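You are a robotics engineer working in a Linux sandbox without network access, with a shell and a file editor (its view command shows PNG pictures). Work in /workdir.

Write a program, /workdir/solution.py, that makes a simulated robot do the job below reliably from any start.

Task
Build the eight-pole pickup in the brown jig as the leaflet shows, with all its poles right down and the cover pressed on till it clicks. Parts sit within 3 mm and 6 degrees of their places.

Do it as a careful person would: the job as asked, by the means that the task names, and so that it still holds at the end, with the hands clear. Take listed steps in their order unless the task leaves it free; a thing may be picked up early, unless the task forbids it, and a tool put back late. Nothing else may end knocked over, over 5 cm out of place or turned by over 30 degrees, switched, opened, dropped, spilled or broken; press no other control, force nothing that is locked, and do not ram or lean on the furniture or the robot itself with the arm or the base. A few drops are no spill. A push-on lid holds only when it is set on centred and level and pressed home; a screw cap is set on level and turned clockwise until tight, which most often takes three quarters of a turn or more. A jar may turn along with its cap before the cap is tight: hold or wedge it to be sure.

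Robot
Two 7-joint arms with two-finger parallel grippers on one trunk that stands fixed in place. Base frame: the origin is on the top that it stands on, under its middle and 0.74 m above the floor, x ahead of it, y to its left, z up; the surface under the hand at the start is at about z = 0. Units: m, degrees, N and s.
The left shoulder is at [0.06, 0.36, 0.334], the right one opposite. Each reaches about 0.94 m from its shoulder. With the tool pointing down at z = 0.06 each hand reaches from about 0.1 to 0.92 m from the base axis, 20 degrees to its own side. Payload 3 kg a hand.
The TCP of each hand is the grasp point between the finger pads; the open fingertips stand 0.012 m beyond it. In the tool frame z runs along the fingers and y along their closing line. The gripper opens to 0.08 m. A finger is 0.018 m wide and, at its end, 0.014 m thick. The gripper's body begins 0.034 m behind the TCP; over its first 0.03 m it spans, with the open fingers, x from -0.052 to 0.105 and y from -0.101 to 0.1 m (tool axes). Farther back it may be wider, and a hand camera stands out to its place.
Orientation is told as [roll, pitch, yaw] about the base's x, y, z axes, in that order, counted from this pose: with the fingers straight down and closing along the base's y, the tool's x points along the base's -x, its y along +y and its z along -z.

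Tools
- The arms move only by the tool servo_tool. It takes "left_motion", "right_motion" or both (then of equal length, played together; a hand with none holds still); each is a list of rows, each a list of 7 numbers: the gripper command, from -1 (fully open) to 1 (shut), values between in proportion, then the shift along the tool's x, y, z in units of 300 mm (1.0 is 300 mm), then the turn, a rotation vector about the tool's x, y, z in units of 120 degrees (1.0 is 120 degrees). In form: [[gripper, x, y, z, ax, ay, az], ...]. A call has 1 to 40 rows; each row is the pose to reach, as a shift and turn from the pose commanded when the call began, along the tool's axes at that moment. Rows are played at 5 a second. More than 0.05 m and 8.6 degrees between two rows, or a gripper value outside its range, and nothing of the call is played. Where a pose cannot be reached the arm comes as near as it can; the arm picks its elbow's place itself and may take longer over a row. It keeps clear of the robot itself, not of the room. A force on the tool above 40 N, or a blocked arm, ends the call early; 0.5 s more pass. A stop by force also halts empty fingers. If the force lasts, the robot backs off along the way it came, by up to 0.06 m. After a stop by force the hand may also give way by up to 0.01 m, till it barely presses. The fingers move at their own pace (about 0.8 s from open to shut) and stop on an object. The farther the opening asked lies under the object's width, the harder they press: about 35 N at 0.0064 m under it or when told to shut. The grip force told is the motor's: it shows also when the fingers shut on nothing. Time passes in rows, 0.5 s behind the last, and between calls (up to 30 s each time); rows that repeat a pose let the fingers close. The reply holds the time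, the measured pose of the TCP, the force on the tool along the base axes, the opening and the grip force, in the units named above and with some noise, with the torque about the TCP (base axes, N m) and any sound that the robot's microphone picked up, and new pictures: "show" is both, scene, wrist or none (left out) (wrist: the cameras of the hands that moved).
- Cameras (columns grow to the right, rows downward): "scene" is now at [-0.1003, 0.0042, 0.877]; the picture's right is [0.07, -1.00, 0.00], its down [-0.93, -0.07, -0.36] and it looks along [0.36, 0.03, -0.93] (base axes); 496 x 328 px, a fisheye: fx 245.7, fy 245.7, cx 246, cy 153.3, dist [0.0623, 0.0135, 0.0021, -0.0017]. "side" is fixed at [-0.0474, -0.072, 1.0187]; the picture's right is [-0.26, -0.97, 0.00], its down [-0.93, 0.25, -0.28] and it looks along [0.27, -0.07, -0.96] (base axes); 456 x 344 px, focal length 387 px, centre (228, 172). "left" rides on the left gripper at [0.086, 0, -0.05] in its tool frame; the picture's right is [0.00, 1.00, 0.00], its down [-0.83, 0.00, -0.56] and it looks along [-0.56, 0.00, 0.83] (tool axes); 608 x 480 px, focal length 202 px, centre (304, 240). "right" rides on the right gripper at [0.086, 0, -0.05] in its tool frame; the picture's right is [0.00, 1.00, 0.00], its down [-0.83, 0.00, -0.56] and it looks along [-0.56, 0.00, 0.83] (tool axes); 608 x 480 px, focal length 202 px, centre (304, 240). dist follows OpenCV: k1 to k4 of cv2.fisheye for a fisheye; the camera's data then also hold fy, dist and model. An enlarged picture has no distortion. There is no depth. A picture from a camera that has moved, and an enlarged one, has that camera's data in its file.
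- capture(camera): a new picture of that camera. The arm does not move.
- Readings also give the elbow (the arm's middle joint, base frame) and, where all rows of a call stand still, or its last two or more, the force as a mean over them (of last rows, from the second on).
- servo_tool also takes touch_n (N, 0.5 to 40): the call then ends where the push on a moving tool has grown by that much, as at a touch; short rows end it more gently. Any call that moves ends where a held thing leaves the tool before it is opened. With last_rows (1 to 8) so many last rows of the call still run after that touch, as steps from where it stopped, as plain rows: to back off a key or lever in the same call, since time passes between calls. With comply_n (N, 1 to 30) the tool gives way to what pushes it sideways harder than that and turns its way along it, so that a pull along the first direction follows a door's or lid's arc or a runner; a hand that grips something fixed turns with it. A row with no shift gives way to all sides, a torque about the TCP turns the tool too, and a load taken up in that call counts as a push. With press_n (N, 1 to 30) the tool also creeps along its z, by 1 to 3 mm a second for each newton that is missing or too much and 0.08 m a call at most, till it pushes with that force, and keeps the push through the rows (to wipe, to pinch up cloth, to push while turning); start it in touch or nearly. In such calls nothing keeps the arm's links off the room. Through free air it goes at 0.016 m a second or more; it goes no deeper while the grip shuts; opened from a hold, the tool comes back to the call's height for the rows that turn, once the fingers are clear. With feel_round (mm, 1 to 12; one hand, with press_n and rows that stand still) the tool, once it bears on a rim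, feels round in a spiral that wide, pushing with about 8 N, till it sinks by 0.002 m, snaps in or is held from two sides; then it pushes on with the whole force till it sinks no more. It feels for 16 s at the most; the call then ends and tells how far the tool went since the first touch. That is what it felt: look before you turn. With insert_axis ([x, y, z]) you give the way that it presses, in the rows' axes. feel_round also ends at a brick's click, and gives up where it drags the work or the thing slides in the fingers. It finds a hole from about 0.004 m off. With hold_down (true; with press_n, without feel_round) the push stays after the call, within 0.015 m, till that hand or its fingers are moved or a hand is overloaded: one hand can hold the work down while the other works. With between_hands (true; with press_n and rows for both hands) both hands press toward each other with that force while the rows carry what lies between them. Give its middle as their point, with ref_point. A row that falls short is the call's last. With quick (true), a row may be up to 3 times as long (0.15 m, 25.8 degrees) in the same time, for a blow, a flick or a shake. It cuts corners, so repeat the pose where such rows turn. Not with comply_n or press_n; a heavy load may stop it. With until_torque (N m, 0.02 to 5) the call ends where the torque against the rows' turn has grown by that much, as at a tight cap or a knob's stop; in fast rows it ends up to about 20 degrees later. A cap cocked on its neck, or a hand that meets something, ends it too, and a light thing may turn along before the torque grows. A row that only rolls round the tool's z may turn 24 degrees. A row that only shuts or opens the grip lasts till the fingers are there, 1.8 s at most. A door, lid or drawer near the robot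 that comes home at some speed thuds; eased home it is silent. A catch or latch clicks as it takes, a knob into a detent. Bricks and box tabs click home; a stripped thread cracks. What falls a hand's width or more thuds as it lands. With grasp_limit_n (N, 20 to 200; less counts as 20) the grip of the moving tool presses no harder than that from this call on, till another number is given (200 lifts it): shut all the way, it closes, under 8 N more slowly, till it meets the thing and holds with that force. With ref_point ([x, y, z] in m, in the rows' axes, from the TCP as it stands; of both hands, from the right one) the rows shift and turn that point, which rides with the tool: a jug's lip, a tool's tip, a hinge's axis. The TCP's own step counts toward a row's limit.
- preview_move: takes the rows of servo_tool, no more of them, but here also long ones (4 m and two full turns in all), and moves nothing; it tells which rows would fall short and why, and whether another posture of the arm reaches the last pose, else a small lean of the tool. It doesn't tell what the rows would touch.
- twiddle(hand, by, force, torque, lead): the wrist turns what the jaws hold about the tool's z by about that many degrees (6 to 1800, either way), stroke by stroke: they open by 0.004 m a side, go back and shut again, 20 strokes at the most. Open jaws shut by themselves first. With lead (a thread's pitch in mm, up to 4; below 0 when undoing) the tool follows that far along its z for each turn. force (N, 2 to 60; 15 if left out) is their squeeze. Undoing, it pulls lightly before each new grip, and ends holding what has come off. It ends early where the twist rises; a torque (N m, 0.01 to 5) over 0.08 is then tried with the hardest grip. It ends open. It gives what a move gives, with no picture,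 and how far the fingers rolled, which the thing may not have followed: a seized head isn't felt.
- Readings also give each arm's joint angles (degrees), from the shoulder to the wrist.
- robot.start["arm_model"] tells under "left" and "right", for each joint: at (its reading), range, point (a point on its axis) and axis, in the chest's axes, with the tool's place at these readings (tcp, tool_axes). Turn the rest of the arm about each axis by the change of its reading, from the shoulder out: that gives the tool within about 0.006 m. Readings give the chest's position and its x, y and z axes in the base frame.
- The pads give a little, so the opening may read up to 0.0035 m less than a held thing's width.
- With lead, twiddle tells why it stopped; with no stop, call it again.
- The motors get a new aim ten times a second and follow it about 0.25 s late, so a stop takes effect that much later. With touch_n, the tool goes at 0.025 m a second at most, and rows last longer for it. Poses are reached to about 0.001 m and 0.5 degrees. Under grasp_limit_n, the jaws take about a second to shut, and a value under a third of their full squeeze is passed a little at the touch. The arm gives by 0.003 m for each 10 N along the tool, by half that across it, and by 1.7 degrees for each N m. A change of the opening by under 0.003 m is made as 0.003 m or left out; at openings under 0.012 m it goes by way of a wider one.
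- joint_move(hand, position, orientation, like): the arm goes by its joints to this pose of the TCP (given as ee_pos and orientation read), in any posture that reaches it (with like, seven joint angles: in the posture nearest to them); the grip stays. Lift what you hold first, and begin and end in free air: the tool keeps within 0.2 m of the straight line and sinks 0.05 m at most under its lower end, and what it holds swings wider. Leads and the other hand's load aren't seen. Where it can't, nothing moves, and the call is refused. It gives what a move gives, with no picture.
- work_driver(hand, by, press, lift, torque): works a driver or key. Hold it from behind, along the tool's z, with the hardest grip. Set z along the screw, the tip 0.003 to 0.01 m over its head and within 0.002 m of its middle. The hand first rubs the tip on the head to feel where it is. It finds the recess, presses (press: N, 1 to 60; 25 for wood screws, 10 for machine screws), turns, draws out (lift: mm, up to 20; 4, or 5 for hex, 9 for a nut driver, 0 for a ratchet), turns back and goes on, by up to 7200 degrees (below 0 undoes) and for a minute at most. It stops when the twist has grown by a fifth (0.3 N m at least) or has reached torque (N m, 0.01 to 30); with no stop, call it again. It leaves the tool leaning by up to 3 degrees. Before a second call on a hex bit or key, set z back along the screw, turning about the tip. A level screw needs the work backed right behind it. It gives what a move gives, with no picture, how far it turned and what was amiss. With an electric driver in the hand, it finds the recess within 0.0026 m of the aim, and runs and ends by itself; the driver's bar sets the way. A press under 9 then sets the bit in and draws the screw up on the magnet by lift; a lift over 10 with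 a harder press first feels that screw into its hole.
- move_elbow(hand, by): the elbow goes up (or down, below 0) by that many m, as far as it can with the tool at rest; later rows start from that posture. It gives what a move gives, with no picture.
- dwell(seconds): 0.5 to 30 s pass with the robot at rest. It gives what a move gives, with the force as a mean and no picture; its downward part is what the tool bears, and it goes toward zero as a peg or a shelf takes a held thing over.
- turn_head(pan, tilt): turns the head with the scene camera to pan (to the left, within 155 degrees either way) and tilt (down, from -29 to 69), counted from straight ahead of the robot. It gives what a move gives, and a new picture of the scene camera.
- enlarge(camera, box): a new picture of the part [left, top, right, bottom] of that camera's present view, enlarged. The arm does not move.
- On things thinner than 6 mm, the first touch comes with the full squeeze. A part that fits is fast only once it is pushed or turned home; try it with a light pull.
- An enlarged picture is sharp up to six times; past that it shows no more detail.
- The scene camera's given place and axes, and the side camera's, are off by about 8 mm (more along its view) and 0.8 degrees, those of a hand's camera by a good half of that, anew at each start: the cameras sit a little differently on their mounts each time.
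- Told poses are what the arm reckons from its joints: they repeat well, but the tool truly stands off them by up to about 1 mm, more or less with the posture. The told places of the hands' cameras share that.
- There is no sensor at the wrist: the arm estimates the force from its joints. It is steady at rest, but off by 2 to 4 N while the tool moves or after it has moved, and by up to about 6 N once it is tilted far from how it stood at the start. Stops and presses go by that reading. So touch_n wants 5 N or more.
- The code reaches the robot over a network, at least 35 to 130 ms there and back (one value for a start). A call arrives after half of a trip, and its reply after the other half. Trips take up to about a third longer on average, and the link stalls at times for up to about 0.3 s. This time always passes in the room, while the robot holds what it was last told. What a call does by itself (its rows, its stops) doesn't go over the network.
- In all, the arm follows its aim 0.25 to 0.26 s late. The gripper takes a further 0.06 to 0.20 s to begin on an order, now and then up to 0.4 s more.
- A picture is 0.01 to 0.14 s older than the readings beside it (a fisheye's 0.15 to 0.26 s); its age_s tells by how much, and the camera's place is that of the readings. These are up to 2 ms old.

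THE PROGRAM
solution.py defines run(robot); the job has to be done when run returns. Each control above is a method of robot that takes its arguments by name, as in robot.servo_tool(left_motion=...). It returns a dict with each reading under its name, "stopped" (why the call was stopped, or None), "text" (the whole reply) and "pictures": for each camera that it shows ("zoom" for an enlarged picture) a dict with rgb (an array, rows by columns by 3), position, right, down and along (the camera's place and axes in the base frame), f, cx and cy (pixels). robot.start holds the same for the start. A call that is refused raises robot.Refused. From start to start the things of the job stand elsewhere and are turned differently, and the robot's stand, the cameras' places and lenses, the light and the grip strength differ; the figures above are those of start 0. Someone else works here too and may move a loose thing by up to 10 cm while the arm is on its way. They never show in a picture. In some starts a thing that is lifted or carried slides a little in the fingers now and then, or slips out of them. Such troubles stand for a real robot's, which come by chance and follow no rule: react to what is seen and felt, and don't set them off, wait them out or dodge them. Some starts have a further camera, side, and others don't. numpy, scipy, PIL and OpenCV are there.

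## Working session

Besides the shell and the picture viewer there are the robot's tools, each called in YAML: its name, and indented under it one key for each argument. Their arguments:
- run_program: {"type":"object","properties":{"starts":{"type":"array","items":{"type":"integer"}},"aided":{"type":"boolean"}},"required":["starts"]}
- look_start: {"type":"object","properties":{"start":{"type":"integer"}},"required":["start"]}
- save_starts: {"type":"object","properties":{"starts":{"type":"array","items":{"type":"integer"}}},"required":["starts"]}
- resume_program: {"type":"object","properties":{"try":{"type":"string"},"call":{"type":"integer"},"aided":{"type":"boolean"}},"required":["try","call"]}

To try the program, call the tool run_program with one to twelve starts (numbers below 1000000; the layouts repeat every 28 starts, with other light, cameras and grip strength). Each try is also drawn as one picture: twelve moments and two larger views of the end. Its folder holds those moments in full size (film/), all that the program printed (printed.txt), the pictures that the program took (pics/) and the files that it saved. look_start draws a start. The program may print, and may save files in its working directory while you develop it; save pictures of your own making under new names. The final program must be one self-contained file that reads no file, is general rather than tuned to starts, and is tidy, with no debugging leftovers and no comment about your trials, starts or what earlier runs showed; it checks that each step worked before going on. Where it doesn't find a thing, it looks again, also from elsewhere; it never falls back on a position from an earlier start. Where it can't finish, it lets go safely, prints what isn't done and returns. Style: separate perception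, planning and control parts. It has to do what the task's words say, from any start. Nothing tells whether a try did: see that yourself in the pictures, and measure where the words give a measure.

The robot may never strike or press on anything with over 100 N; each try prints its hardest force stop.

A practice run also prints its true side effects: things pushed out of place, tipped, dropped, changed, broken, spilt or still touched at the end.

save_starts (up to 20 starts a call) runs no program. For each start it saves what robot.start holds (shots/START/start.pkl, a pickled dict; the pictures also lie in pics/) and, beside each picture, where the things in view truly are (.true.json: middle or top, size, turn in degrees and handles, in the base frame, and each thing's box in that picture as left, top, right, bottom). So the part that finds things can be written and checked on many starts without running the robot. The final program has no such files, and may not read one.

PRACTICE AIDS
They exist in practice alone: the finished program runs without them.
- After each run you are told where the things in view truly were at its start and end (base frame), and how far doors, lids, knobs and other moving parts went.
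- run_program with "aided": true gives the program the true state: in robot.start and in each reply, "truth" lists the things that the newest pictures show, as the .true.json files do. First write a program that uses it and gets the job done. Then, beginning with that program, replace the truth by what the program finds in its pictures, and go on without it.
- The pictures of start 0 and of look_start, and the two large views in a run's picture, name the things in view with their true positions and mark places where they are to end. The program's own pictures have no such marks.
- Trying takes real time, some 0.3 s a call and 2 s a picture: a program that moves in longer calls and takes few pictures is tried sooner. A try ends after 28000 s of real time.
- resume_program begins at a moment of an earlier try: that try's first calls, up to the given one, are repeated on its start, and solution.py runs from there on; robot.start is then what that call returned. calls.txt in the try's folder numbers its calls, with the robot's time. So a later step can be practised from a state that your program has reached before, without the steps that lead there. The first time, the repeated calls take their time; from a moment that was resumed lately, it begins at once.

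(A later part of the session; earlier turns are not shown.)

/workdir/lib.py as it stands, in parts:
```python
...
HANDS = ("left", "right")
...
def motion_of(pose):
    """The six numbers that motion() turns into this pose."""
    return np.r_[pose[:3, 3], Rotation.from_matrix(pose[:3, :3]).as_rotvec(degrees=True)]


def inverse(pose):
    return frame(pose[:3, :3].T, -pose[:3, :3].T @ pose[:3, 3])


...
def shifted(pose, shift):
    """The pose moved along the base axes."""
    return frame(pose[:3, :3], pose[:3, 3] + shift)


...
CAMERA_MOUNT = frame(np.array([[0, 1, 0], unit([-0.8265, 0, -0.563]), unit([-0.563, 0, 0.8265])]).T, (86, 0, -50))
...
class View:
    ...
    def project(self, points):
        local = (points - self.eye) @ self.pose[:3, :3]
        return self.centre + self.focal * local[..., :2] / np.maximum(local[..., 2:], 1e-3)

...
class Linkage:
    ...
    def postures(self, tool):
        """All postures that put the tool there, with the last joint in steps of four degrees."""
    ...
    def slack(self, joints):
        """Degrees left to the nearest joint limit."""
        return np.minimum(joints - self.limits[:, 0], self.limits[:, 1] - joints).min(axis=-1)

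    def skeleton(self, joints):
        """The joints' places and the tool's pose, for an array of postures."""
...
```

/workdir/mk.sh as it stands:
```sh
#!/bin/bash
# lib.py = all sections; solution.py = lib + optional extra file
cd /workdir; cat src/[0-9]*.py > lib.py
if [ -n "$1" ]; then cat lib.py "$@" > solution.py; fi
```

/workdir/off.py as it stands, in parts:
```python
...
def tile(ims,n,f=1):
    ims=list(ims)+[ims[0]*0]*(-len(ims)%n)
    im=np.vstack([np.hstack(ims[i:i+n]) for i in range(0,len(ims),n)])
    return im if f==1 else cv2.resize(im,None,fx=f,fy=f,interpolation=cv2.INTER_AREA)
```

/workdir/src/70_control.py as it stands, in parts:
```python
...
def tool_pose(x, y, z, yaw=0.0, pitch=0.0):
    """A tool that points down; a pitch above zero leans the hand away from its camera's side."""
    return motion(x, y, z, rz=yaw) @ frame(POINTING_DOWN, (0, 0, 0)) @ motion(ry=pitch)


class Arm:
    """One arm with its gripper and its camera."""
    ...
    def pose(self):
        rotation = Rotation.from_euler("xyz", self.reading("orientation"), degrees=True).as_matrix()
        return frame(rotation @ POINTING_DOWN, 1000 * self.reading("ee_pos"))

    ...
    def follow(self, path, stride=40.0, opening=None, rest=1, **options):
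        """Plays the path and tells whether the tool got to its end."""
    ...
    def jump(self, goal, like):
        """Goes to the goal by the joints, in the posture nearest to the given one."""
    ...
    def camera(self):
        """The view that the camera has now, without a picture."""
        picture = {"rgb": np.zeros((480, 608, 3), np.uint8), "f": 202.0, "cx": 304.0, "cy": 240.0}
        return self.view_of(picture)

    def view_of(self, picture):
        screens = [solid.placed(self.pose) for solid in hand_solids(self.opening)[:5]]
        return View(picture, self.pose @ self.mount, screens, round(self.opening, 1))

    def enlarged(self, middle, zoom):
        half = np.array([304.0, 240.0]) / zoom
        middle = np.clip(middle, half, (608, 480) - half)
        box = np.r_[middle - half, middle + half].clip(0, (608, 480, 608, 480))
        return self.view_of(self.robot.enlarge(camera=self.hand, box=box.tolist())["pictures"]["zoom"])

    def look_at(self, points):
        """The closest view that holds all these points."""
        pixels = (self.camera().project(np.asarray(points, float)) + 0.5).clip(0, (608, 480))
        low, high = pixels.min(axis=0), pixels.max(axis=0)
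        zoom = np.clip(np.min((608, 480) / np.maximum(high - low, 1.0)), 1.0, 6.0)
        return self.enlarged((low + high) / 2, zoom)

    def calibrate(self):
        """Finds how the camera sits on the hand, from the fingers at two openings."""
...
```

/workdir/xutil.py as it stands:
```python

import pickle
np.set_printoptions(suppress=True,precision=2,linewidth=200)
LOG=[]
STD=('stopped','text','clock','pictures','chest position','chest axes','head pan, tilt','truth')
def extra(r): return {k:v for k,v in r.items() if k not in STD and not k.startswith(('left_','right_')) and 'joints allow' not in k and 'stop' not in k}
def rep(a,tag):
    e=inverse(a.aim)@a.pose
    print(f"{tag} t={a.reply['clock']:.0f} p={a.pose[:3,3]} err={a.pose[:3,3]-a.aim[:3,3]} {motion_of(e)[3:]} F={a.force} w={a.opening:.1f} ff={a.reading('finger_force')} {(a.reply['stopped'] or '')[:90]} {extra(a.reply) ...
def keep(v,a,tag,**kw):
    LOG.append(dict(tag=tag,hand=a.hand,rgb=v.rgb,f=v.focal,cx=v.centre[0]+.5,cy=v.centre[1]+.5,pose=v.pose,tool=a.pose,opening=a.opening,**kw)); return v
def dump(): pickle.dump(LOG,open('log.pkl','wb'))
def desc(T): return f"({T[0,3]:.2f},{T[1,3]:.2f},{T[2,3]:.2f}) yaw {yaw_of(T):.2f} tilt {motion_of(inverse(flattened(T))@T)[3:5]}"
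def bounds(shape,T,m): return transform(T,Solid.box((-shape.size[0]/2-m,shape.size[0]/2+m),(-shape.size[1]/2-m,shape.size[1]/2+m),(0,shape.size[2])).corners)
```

```bash
cd /workdir; sed -n 120,260p runs/009_start0/printed.txt | grep  'SHORT\|placed\|part off\|tap off\|^press\|^descend\|heard\|see pole\|held change' | cut -c1-260; python3 - <<'E'
import pickle,cv2,off
L=pickle.load(open('runs/009_start0/log.pkl','rb'))
print([(i,l['tag']) for i,l in enumerate(L)])
idx=[4,5,8,9,12,13,19,20,21,41,-2,-1]
cv2.imwrite('v/t.png',off.tile([L[i]['rgb'][:,:,::-1] for i in idx],3))
E
```

```text
  see pole (389.12,-188.72,0.61) yaw -90.00 tilt [-0.01 -0.  ] sup 0.64 n 97
  held change [0.16 0.01 0.16 0.12 0.17 0.  ]
  held change [-0.06  0.03  0.05  0.03  0.34 -0.  ]
descend t=149 p=[ 337.9 -204.6   52.5] err=[0.23 0.16 0.2 ] [0.12 0.04 0.07] F=[-2.9 -0.1  2.5] w=8.3 ff=34.8  
     part off [ 0.2   0.19 11.23]
  see placed pole (338.05,-204.43,16.56) yaw -89.83 tilt [0.17 0.31] sup 0.43 n 97
  see pole (435.36,-34.95,0.33) yaw -90.00 tilt [-0.01 -0.01] sup 0.57 n 97
  held change [-0.11  0.14 -0.16  0.05  0.17 -0.  ]
  held change [ 0.01  0.    0.03 -0.03 -0.03  0.  ]
descend t=168 p=[ 338.  -223.2   52.2] err=[ 0.27  0.09 -0.37] [-0.03  0.06  0.16] F=[-1.2  0.4 -1.3] w=8.3 ff=35.1  
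     part off [ 0.31  0.13 10.59]
  see placed pole (337.98,-223.82,16.29) yaw -89.83 tilt [-0.42 -0.02] sup 0.47 n 97
  see pole (454.30,-104.08,0.35) yaw -90.00 tilt [-0.01 -0.  ] sup 0.58 n 97
  held change [ 0.36 -0.01  0.02  0.02  0.1   0.  ]
  held change [ 0.19  0.03 -0.12  0.03  0.37 -0.  ]
descend t=187 p=[ 314.3 -165.    52.3] err=[-0.13 -0.06 -0.2 ] [ 0.12  0.16 -0.15] F=[-1.5 -1.4  0.3] w=8.3 ff=34.9  
     part off [-0.2   0.01 10.78]
  see placed pole (314.56,-164.31,16.24) yaw -89.77 tilt [0.01 0.34] sup 0.60 n 97
  see pole (346.73,-313.04,0.30) yaw -90.00 tilt [0.   0.01] sup 0.58 n 97
  held change [ 0.29 -0.38 -0.15 -0.02  0.37  0.  ]
  held change [-0.12  0.02 -0.07  0.04  0.71  0.  ]
descend t=203 p=[ 314.7 -183.4   53.4] err=[ 0.18 -0.09  0.48] [-0.14  0.1  -0.06] F=[-1.  -3.4  2.7] w=8.3 ff=34.4  
     part off [ 0.27 -0.05 11.54]
  see placed pole (314.80,-183.71,16.36) yaw -89.77 tilt [ 0.05 -0.08] sup 0.59 n 97
     tap off 0.22709897189977113
SHORT row 3 (row 3: the arm would meet the other arm; short by 0.024 m and 0.0 degrees; no clear posture reaches the last pose from here; it does with the tool turned by [-15.0, 0.0, 0.0] degrees about the base axes)
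  see pole (281.81,-367.46,0.31) yaw -90.00 tilt [0. 0.] sup 0.79 n 97
  held change [-0.41 -0.2  -0.15  0.06  0.22 -0.  ]
SHORT row 1 (row 1: the arm would meet the other arm; short by 0.026 m and 0.0 degrees; another posture of the arm reaches the last pose)
  held change [-0.23  0.02  0.01  0.05  0.51  0.  ]
descend t=232 p=[ 314.6 -201.9   52.2] err=[-0.01  0.2  -0.11] [-0.02 -0.15 -0.03] F=[-3.2  0.2  1.3] w=8.3 ff=35.1  
     part off [ 0.    0.27 10.79]
  see placed pole (314.79,-202.26,16.33) yaw -89.77 tilt [-0.09 -0.09] sup 0.54 n 97
SHORT row 3, 4 (row 3: the arm is stretched; short by 0.02 m and 3.0 degrees; no clear posture reaches the last pose from here; it does with the tool turned by [-26.0, -15.0, 0.0] degrees about the base axes)
  see pole (340.87,-414.05,0.11) yaw -90.00 tilt [0.   0.01] sup 0.62 n 98
  held change [ 1.49 -0.45  0.72  0.58 -1.21  0.  ]
  held change [ 6.11 -0.1   0.98 -0.02 -2.43  0.  ]
descend t=247 p=[ 321.3 -209.8  110.4] err=[-0.18 -0.25  0.01] [ 0.12  0.11 -0.11] F=[-2.8  0.5  0.3] w=0.0 ff=24.0  
     part off [-0.49 -0.16 11.  ]
  see placed pole (315.35,-220.36,13.92) yaw -89.77 tilt [-0.16 -0.37] sup 0.14 n 98
  held change [-0.1  -0.17 -0.06 -0.01  0.1  -0.03]
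  held change [ 0.07  0.01 -0.04 -0.07  0.04 -0.05]
descend t=269 p=[ 325.8 -194.4   38.4] err=[0. 0. 0.] [0. 0. 0.] F=[-0.9 -1.3 -0.2] w=50.6 ff=35.0 stopped in row 9 (left hand): the force on the tool changed by as much as was asked; the c 
     part off [0.12 0.41 1.66]
press 10 t=271 p=[ 326.2 -195.4   38.2] err=[0. 0. 0.] [0. 0. 0.] F=[-1.1 -0.5  8. ] w=50.6 ff=35.3  
[(0, 'jig'), (1, 'coil'), (2, 'baseplate'), (3, 'held baseplate'), (4, 'hover baseplate'), (5, 'placed baseplate'), (6, 'magnet'), (7, 'held magnet'), (8, 'hover magnet'), (9, 'placed magnet'), (10, 'coil'), (11, 'held coil'), (12, 'hover coil'), (13, 'placed coil'), (14, 'coil'), (15, 'held coil'), (16, 'hover coil'), (17, 'placed coil'), (18, 'pole'), (19, 'held pole'), (20, 'hover pole'), (21, 'placed pole'), (22, 'pole'), (23, 'held pole'), (24, 'hover pole'), (25, 'placed pole'), (26, 'pole'), (27, 'held pole'), (28, 'hover pole'), (29, 'placed pole'), (30, 'pole'), (31, 'held pole'), (32, 'hover pole'), (33, 'placed pole'), (34, 'pole'), (35, 'held pole'), (36, 'hover pole'), (37, 'placed pole'), (38, 'pole'), (39, 'held pole'), (40, 'hover pole'), (41, 'placed pole'), (42, 'pole'), (43, 'held pole'), (44, 'hover pole'), (45, 'placed pole'), (46, 'pole'), (47, 'held pole'), (48, 'hover pole'), (49, 'placed pole'), (50, 'cover'), (51, 'held cover'), (52, 'hover cover'), (53, 'placed cover')]
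```

View /workdir/v/t.png

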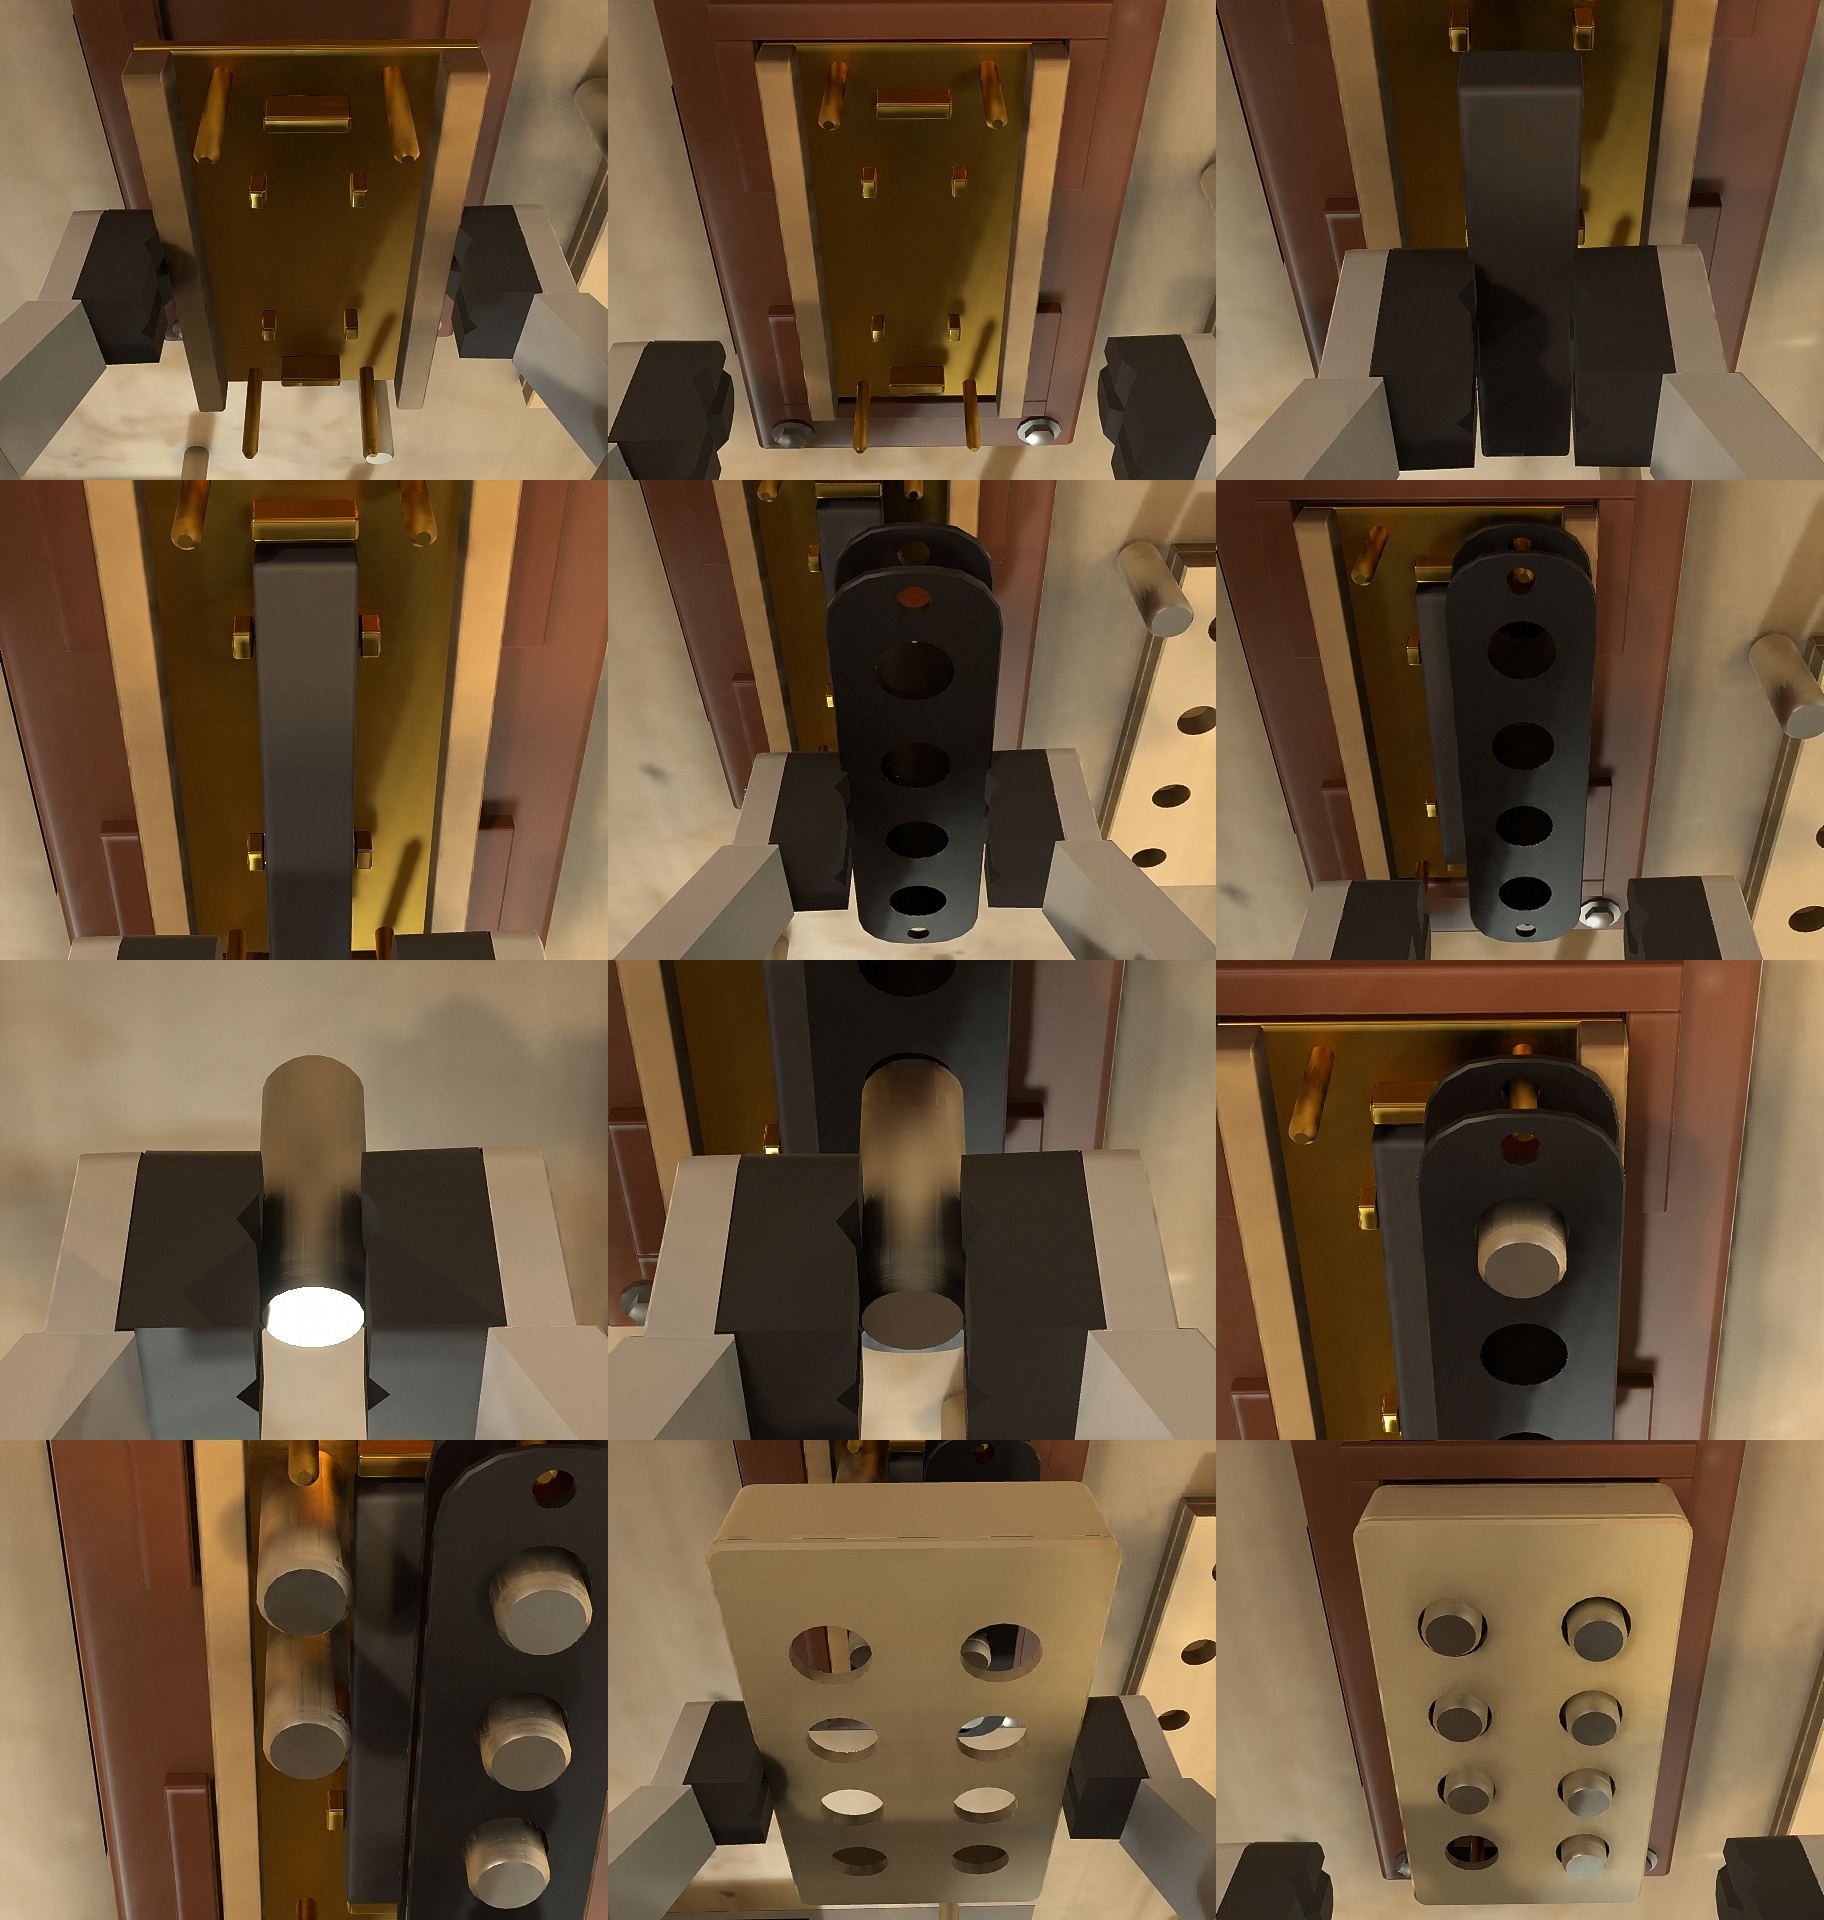

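```bash
cd /workdir; python3 - <<'E'
s=open('src/70_control.py').read()
a=s.index('    def look_at(')
s=s[:a]+'''    def overview(self):
        return self.view_of(self.robot.capture(camera=self.hand)["pictures"][self.hand])

    def mosaic(self, point):
        """Four enlarged pictures round this point, joined into one view."""
        middle = np.clip(self.camera().project(np.asarray(point, float)).round(), (152, 120), (456, 360))
        tiles = [[self.enlarged(middle + (du, dv), 4.0) for du in (-76, 76)] for dv in (-60, 60)]
        view = tiles[0][0]
        view.rgb = np.vstack([np.hstack([tile.rgb for tile in row]) for row in tiles])
        return view

'''+s[a:]
open('src/70_control.py','w').write(s)
E
cat > x2.py <<'E'
import time
def comfy(a,T):
    Q=a.linkage.postures(T); P,_=a.linkage.skeleton(Q)
    return Q[np.argmax(P[:,3,2]+3*np.minimum(a.linkage.slack(Q),30)-0.5*np.abs(Q[:,2]))]
def hop(a,T):
    ok=a.jump(T,comfy(a,T)); print(a.hand,ok,a.pose[:3,3],a.joints,a.reply['clock'])
PARK=dict(left=tool_pose(450,450,420),right=tool_pose(300,-820,420,-45))
def run(robot):
  t0=time.time(); TR=[]
  cap,enl=robot.capture,robot.enlarge
  def capture(**k):
      r=cap(**k); TR.append(r.get('truth')); return r
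  robot.capture=capture
  try:
    A={h:Arm(robot,h) for h in HANDS}; TR.append(robot.start.get('truth'))
    for a in A.values(): a.follow([shifted(a.aim,(0,0,max(0,360-a.aim[2,3])))],rest=0)
    hop(A['right'],PARK['right'])
    for h,st in (('left',((200,0),(340,-180))),('right',((350,-540),(250,-360)))):
        a=A[h]
        for k,(x,y) in enumerate(st):
            hop(a,tool_pose(x+50,y,330,0,30))
            if k==0:
                en=a.enlarged
                def e2(m,z): return keep(en(m,z),a,'finger')
                a.enlarged=e2; print('cal',a.calibrate(),motion_of(a.mount@inverse(CAMERA_MOUNT))); del a.enlarged
            keep(a.overview(),a,'wide'); keep(a.mosaic((275,np.clip(y,-360,-250),0)),a,'mosaic')
        if h=='left': hop(a,PARK[h])
    print('real',time.time()-t0)
  finally: LOG.append(dict(tag='truth',truth=TR)); dump()
E
./mk.sh xutil.py x2.py
```

```text
(no output)
```

run_program:
  starts: [0,2,3,12]
  aided: true

```text
start 0: the program ran to its end; ended at 27 s after 36 calls; force stops 0; side effects: none; picture: runs/010_start0/film.png
truly, at the start (base frame, m): brass baseplate middle [0.246, -0.26, 0.009], turned 130.0 degrees; flat ceramic magnet middle [0.143, -0.117, 0.003], turned -122.0 degrees; wound copper coil middle [0.225, -0.043, 0.006], turned 2.0 degrees; wound copper coil middle [0.111, -0.219, 0.006], turned 71.0 degrees; steel pole piece middle [0.341, -0.415, 0.012], turned -29.0 degrees; steel pole piece middle [0.435, -0.035, 0.012], turned -109.0 degrees; steel pole piece middle [0.454, -0.104, 0.012], turned 95.0 degrees; steel pole piece middle [0.281, -0.369, 0.012], turned 123.0 degrees; steel pole piece middle [0.346, -0.313, 0.012], turned 35.0 degrees; steel pole piece middle [0.389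, -0.189, 0.012], turned -40.0 degrees; cream pickup cover middle [0.34, -0.066, 0.008], turned -6.0 degrees; boxed tuner set middle [0.3, -0.575, 0.017], turned -90.0 degrees; pickup leaflet middle [0.581, -0.15, 0.133], turned -90.0 degrees; carton leaflet middle [0.504, -0.72, 0.133], turned -90.0 degrees; boxed knob set middle [0.3, -0.7, 0.015], turned -90.0 degrees; boxed pickup middle [0.225, -0.46, 0.018], turned 0.0 degrees
truly, at the end (base frame, m): brass baseplate middle [0.246, -0.26, 0.009], turned 130.0 degrees; flat ceramic magnet middle [0.143, -0.117, 0.003], turned -122.0 degrees; wound copper coil middle [0.225, -0.043, 0.006], turned 2.0 degrees; wound copper coil middle [0.111, -0.219, 0.006], turned 71.0 degrees; steel pole piece middle [0.341, -0.415, 0.012], turned -29.0 degrees; steel pole piece middle [0.435, -0.035, 0.012], turned -109.0 degrees; steel pole piece middle [0.454, -0.104, 0.012], turned 95.0 degrees; steel pole piece middle [0.281, -0.369, 0.012], turned 123.0 degrees; steel pole piece middle [0.236, -0.106, 0.012], turned -135.0 degrees; steel pole piece middle [0.346, -0.313, 0.012], turned 35.0 degrees; steel pole piece middle [0.167, -0.177, 0.012], turned 176.0 degrees; steel pole piece middle [0.389, -0.189, 0.012], turned -40.0 degrees; cream pickup cover middle [0.34, -0.066, 0.008], turned -6.0 degrees; boxed pickup middle [0.225, -0.46, 0.018], turned 0.0 degrees; hardware leaflet middle [0.614, 0.38, 0.133], turned -90.0 degrees; boxed tuner set middle [0.3, -0.575, 0.017], turned -90.0 degrees
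truly, parts that move: brown shipping carton left top flap turns from 90 (shut) to 0 (open) degrees: 0 at the start, 0 to 0 on the way, 0 at the end; brown shipping carton back top flap turns from 90 (shut) to 0 (open) degrees: 0 at the start, 0 to 0 on the way, 0 at the end
right True [ 301.1 -818.9  420. ] [-57.8  -7.8  -4.2 114.4  -0.5  73.4 -17.1] 4.9
left True [250.3   0.1 329.7] [ 45.3 -13.3   5.9 132.9  24.3  81.1  42.7] 7.0
cal True [ 0.34  1.2  -3.97 -0.77  0.34  0.19]
left True [ 390.4 -179.8  329.9] [52.  27.4 -1.2 80.2 23.6 92.3 47.6] 14.4
left True [449.8 450.2 420.1] [-12.6 -28.7  -0.3 134.2  -0.1  74.6 -12.9] 17.4
right True [ 401.1 -538.9  329.8] [-36.7 -10.7  14.1 128.7  -8.9  89.4 -21.2] 19.1
cal True [-1.81 -3.06  0.23 -0.15  0.19  0.  ]
right True [ 299.8 -360.1  330.1] [ -2.  -35.5   1.9 150.2   0.6  95.2  -0.8] 26.7
real 52.13066387176514

start 2: the program ran to its end; ended at 27 s after 36 calls; force stops 0; side effects: none; picture: runs/010_start2/film.png
truly, at the start (base frame, m): brass baseplate middle [0.232, -0.262, 0.009], turned -135.0 degrees; flat ceramic magnet middle [0.1, -0.488, 0.003], turned 79.0 degrees; wound copper coil middle [0.204, -0.382, 0.006], turned -89.0 degrees; wound copper coil middle [0.193, -0.539, 0.006], turned 76.0 degrees; steel pole piece middle [0.244, -0.334, 0.012], turned 161.0 degrees; steel pole piece middle [0.245, -0.536, 0.012], turned 178.0 degrees; steel pole piece middle [0.323, -0.579, 0.012], turned -147.0 degrees; steel pole piece middle [0.256, -0.492, 0.012], turned -32.0 degrees; steel pole piece middle [0.385, -0.458, 0.012], turned -163.0 degrees; steel pole piece middle [0.411, -0.608, 0.012], turned -66.0 degrees; steel pole piece middle [0.336, -0.315, 0.012], turned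 94.0 degrees; cream pickup cover middle [0.411, -0.299, 0.008], turned -75.0 degrees; brown shipping carton left bottom flap middle [0.03, -0.8, 0.008], turned to 0.0 degrees (shut 90.0, open 0.0); brown shipping carton left wall middle [0.115, -0.8, 0.008], turned to 2.0 degrees (shut 90.0, open 0.0); hardware leaflet middle [0.614, 0.18, 0.133], turned -90.0 degrees; brown shipping carton front bottom flap middle [0.026, -0.83, 0.002], turned to 0.0 degrees (shut 90.0, open 0.0)
truly, at the end (base frame, m): brass baseplate middle [0.232, -0.262, 0.009], turned -135.0 degrees; flat ceramic magnet middle [0.1, -0.488, 0.003], turned 79.0 degrees; wound copper coil middle [0.204, -0.382, 0.006], turned -89.0 degrees; wound copper coil middle [0.193, -0.539, 0.006], turned 76.0 degrees; steel pole piece middle [0.244, -0.334, 0.012], turned 161.0 degrees; steel pole piece middle [0.245, -0.536, 0.012], turned 178.0 degrees; steel pole piece middle [0.323, -0.579, 0.012], turned -147.0 degrees; steel pole piece middle [0.425, -0.543, 0.012], turned -62.0 degrees; steel pole piece middle [0.256, -0.492, 0.012], turned -32.0 degrees; steel pole piece middle [0.385, -0.458, 0.012], turned -163.0 degrees; steel pole piece middle [0.411, -0.608, 0.012], turned -66.0 degrees; steel pole piece middle [0.336, -0.315, 0.012], turned 94.0 degrees; cream pickup cover middle [0.411, -0.299, 0.008], turned -75.0 degrees; pickup leaflet middle [0.588, -0.33, 0.133], turned -89.0 degrees; boxed pickup middle [0.225, -0.66, 0.018], turned 0.0 degrees
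truly, parts that move: brown shipping carton left bottom flap turns from 90 (shut) to 0 (open) degrees: 0 at the start, 0 to 0 on the way, 0 at the end; brown shipping carton left wall turns from 90 (shut) to 0 (open) degrees: 2 at the start, 2 to 2 on the way, 2 at the end; brown shipping carton front bottom flap turns from 90 (shut) to 0 (open) degrees: 0 at the start, 0 to 0 on the way, 0 at the end; brown shipping carton left top flap turns from 90 (shut) to 0 (open) degrees: 0 at the start, 0 to 0 on the way, 0 at the end
right True [ 300.5 -820.   419.9] [-62.6  -7.8   0.2 114.6  -0.2  73.1 -17.4] 4.7
left True [249.7   0.2 329.9] [ 46.6 -13.4   4.7 133.1  24.2  80.9  42.8] 6.6
cal True [ 1.25  1.39 -2.42  0.08  0.23 -0.33]
left True [ 390.1 -180.2  329.8] [51.2 27.4 -0.1 80.4 23.2 92.  47.6] 14.5
left True [449.9 450.2 420.1] [-12.3 -28.7  -0.6 134.2  -0.3  74.6 -12.8] 17.9
right True [ 399.5 -539.5  329.5] [-35.1 -10.8  12.5 128.9  -9.4  89.6 -21. ] 19.4
cal True [ 7.07  0.97 -9.27 -0.01  0.33  0.06]
right True [ 299.4 -359.7  329.5] [ -2.  -35.6   2.  150.3   0.5  95.2  -0.8] 26.3
real 52.77975392341614

start 3: the program ran to its end; ended at 29 s after 36 calls; force stops 0; side effects: none; picture: runs/010_start3/film.png
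truly, at the start (base frame, m): brass baseplate middle [0.105, -0.185, 0.009], turned -55.0 degrees; flat ceramic magnet middle [0.179, -0.207, 0.003], turned -80.0 degrees; wound copper coil middle [0.268, -0.279, 0.006], turned 99.0 degrees; wound copper coil middle [0.322, -0.483, 0.006], turned -93.0 degrees; steel pole piece middle [0.217, -0.253, 0.012], turned 93.0 degrees; steel pole piece middle [0.416, -0.233, 0.012], turned 81.0 degrees; steel pole piece middle [0.383, -0.336, 0.012], turned -136.0 degrees; steel pole piece middle [0.295, -0.118, 0.012], turned -170.0 degrees; steel pole piece middle [0.193, -0.37, 0.012], turned 104.0 degrees; steel pole piece middle [0.279, -0.361, 0.012], turned 33.0 degrees; steel pole piece middle [0.464, -0.307, 0.012], turned -112.0 degrees; steel pole piece middle [0.38, -0.24, 0.012], turned -74.0 degrees; cream pickup cover middle [0.271, -0.171, 0.008], turned -1.0 degrees; pickup leaflet middle [0.589, -0.241, 0.133], turned -93.0 degrees; boxed pickup middle [0.225, -0.56, 0.018], turned 0.0 degrees; boxed tuner set middle [0.3, -0.675, 0.017], turned -90.0 degrees
truly, at the end (base frame, m): brass baseplate middle [0.105, -0.185, 0.009], turned -55.0 degrees; flat ceramic magnet middle [0.179, -0.207, 0.003], turned -80.0 degrees; wound copper coil middle [0.268, -0.279, 0.006], turned 99.0 degrees; wound copper coil middle [0.322, -0.483, 0.006], turned -93.0 degrees; steel pole piece middle [0.217, -0.253, 0.012], turned 93.0 degrees; steel pole piece middle [0.416, -0.233, 0.012], turned 81.0 degrees; steel pole piece middle [0.383, -0.336, 0.012], turned -136.0 degrees; steel pole piece middle [0.295, -0.118, 0.012], turned -170.0 degrees; steel pole piece middle [0.193, -0.37, 0.012], turned 104.0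 degrees; steel pole piece middle [0.279, -0.361, 0.012], turned 33.0 degrees; steel pole piece middle [0.464, -0.307, 0.012], turned -112.0 degrees; steel pole piece middle [0.38, -0.24, 0.012], turned -74.0 degrees; cream pickup cover middle [0.271, -0.171, 0.008], turned -1.0 degrees; boxed pickup middle [0.225, -0.56, 0.018], turned 0.0 degrees; pickup leaflet middle [0.589, -0.241, 0.133], turned -93.0 degrees; hardware leaflet middle [0.614, 0.28, 0.133], turned -90.0 degrees
truly, parts that move: brown shipping carton left top flap turns from 90 (shut) to 0 (open) degrees: 0 at the start, 0 to 0 on the way, 0 at the end
right True [ 299.8 -819.6  420.2] [-56.8  -7.9  -5.3 114.5  -0.8  73.4 -17. ] 5.1
left True [249.8   0.3 329.6] [ 46.9 -13.4   4.3 133.2  24.2  80.8  42.8] 6.8
cal True [-7.21  4.32  8.73  0.39  0.27  0.28]
left True [ 390.1 -179.7  329.8] [51.6 27.4 -0.7 80.3 23.3 92.3 47.6] 15.1
left True [449.5 450.1 419.8] [-12.5 -28.7  -0.4 134.3  -0.1  74.6 -12.8] 18.5
right True [ 400.4 -538.9  330.1] [-35.7 -10.8  13.1 128.8  -9.2  89.6 -21.3] 20.2
cal True [-2.67  4.53 -4.61  0.02  0.06 -0.73]
right True [ 299.9 -360.1  329.8] [ -2.1 -35.4   1.9 150.2   0.6  95.2  -0.9] 28.4
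real 54.165273666381836

start 12: the program ran to its end; ended at 27 s after 36 calls; force stops 0; side effects: none; picture: runs/010_start12/film.png
truly, at the start (base frame, m): brass baseplate middle [0.241, -0.094, 0.009], turned 109.0 degrees; flat ceramic magnet middle [0.233, -0.301, 0.003], turned 96.0 degrees; wound copper coil middle [0.114, -0.045, 0.006], turned 107.0 degrees; wound copper coil middle [0.457, -0.078, 0.006], turned -88.0 degrees; steel pole piece middle [0.337, -0.271, 0.012], turned -78.0 degrees; steel pole piece middle [0.308, -0.318, 0.012], turned 97.0 degrees; steel pole piece middle [0.355, -0.393, 0.012], turned -107.0 degrees; steel pole piece middle [0.418, -0.382, 0.012], turned 101.0 degrees; steel pole piece middle [0.44, -0.146, 0.012], turned 4.0 degrees; steel pole piece middle [0.307, -0.366, 0.012], turned 116.0 degrees; cream pickup cover middle [0.384, -0.078, 0.008], turned 86.0 degrees; pickup leaflet middle [0.594, -0.119, 0.133], turned -88.0 degrees; carton leaflet middle [0.504, -0.72, 0.133], turned -90.0 degrees; boxed tuner set middle [0.3, -0.575, 0.017], turned -90.0 degrees; boxed pickup middle [0.225, -0.46, 0.018], turned 0.0 degrees; boxed knob set middle [0.3, -0.7, 0.015], turned -90.0 degrees
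truly, at the end (base frame, m): brass baseplate middle [0.241, -0.094, 0.009], turned 109.0 degrees; flat ceramic magnet middle [0.233, -0.301, 0.003], turned 96.0 degrees; wound copper coil middle [0.114, -0.045, 0.006], turned 107.0 degrees; wound copper coil middle [0.457, -0.078, 0.006], turned -88.0 degrees; steel pole piece middle [0.337, -0.271, 0.012], turned -78.0 degrees; steel pole piece middle [0.308, -0.318, 0.012], turned 97.0 degrees; steel pole piece middle [0.355, -0.393, 0.012], turned -107.0 degrees; steel pole piece middle [0.142, -0.164, 0.012], turned 135.0 degrees; steel pole piece middle [0.418, -0.382, 0.012], turned 101.0 degrees; steel pole piece middle [0.44, -0.146, 0.012], turned 4.0 degrees; steel pole piece middle [0.307, -0.366, 0.012], turned 116.0 degrees; steel pole piece middle [0.216, -0.169, 0.012], turned -20.0 degrees; cream pickup cover middle [0.384, -0.078, 0.008], turned 86.0 degrees; boxed pickup middle [0.225, -0.46, 0.018], turned 0.0 degrees; hardware leaflet middle [0.614, 0.38, 0.133], turned -90.0 degrees; boxed tuner set middle [0.3, -0.575, 0.017], turned -90.0 degrees
right True [ 300.7 -819.3  420.2] [-57.9  -7.6  -4.2 114.2  -0.6  73.6 -16.8] 4.9
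left True [249.4   0.5 330.3] [ 45.5 -13.4   5.7 133.   24.3  81.1  42.7] 6.9
cal True [0.89 0.84 0.52 0.65 0.24 0.12]
left True [ 389.9 -180.2  329.8] [51.  27.3  0.2 80.4 23.  91.9 48. ] 14.3
left True [450.7 449.2 419.7] [-12.4 -28.7  -0.4 134.3   0.   74.4 -12.7] 18.0
right True [ 401.1 -538.4  330.3] [-36.7 -10.9  14.2 128.9  -9.2  89.4 -20.9] 19.5
cal True [-2.66  1.35  4.52 -0.04  0.39  0.02]
right True [ 300.  -359.8  330. ] [ -2.  -35.5   1.9 150.3   0.6  95.1  -0.8] 27.1
real 52.52808403968811
```

```bash
cd /workdir; ls runs; free -m
```

```text
003_start0
004_start0
005_start0
006_start2
007_start0
007_start4
008_start0
009_start0
010_start0
010_start12
010_start2
010_start3
               total        used        free      shared  buff/cache   available
Mem:            3984         306        3439          13         460        3678
Swap:              0           0           0
```

```bash
cd /workdir; python3 - <<'E'
import pickle,cv2,off
L=pickle.load(open('runs/010_start2/log.pkl','rb'))
M=[l for l in L if l['tag']=='mosaic']; W=[l for l in L if l['tag']=='wide']
cv2.imwrite('v/t.png',off.tile([l['rgb'][:,:,::-1] for l in M],2,.8))
L2=pickle.load(open('runs/010_start12/log.pkl','rb'))
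cv2.imwrite('v/t2.png',off.tile([l['rgb'][:,:,::-1] for l in W+[l for l in L2 if l['tag']=='wide']],4,.8))
print([(l['f'],l['cx'],l['cy']) for l in M])
E
```

```text
[(808.1, np.float64(1092.0), np.float64(400.0)), (808.1, np.float64(748.0), np.float64(668.0)), (808.1, np.float64(268.0), np.float64(680.0)), (808.1, np.float64(608.0), np.float64(488.0))]
```

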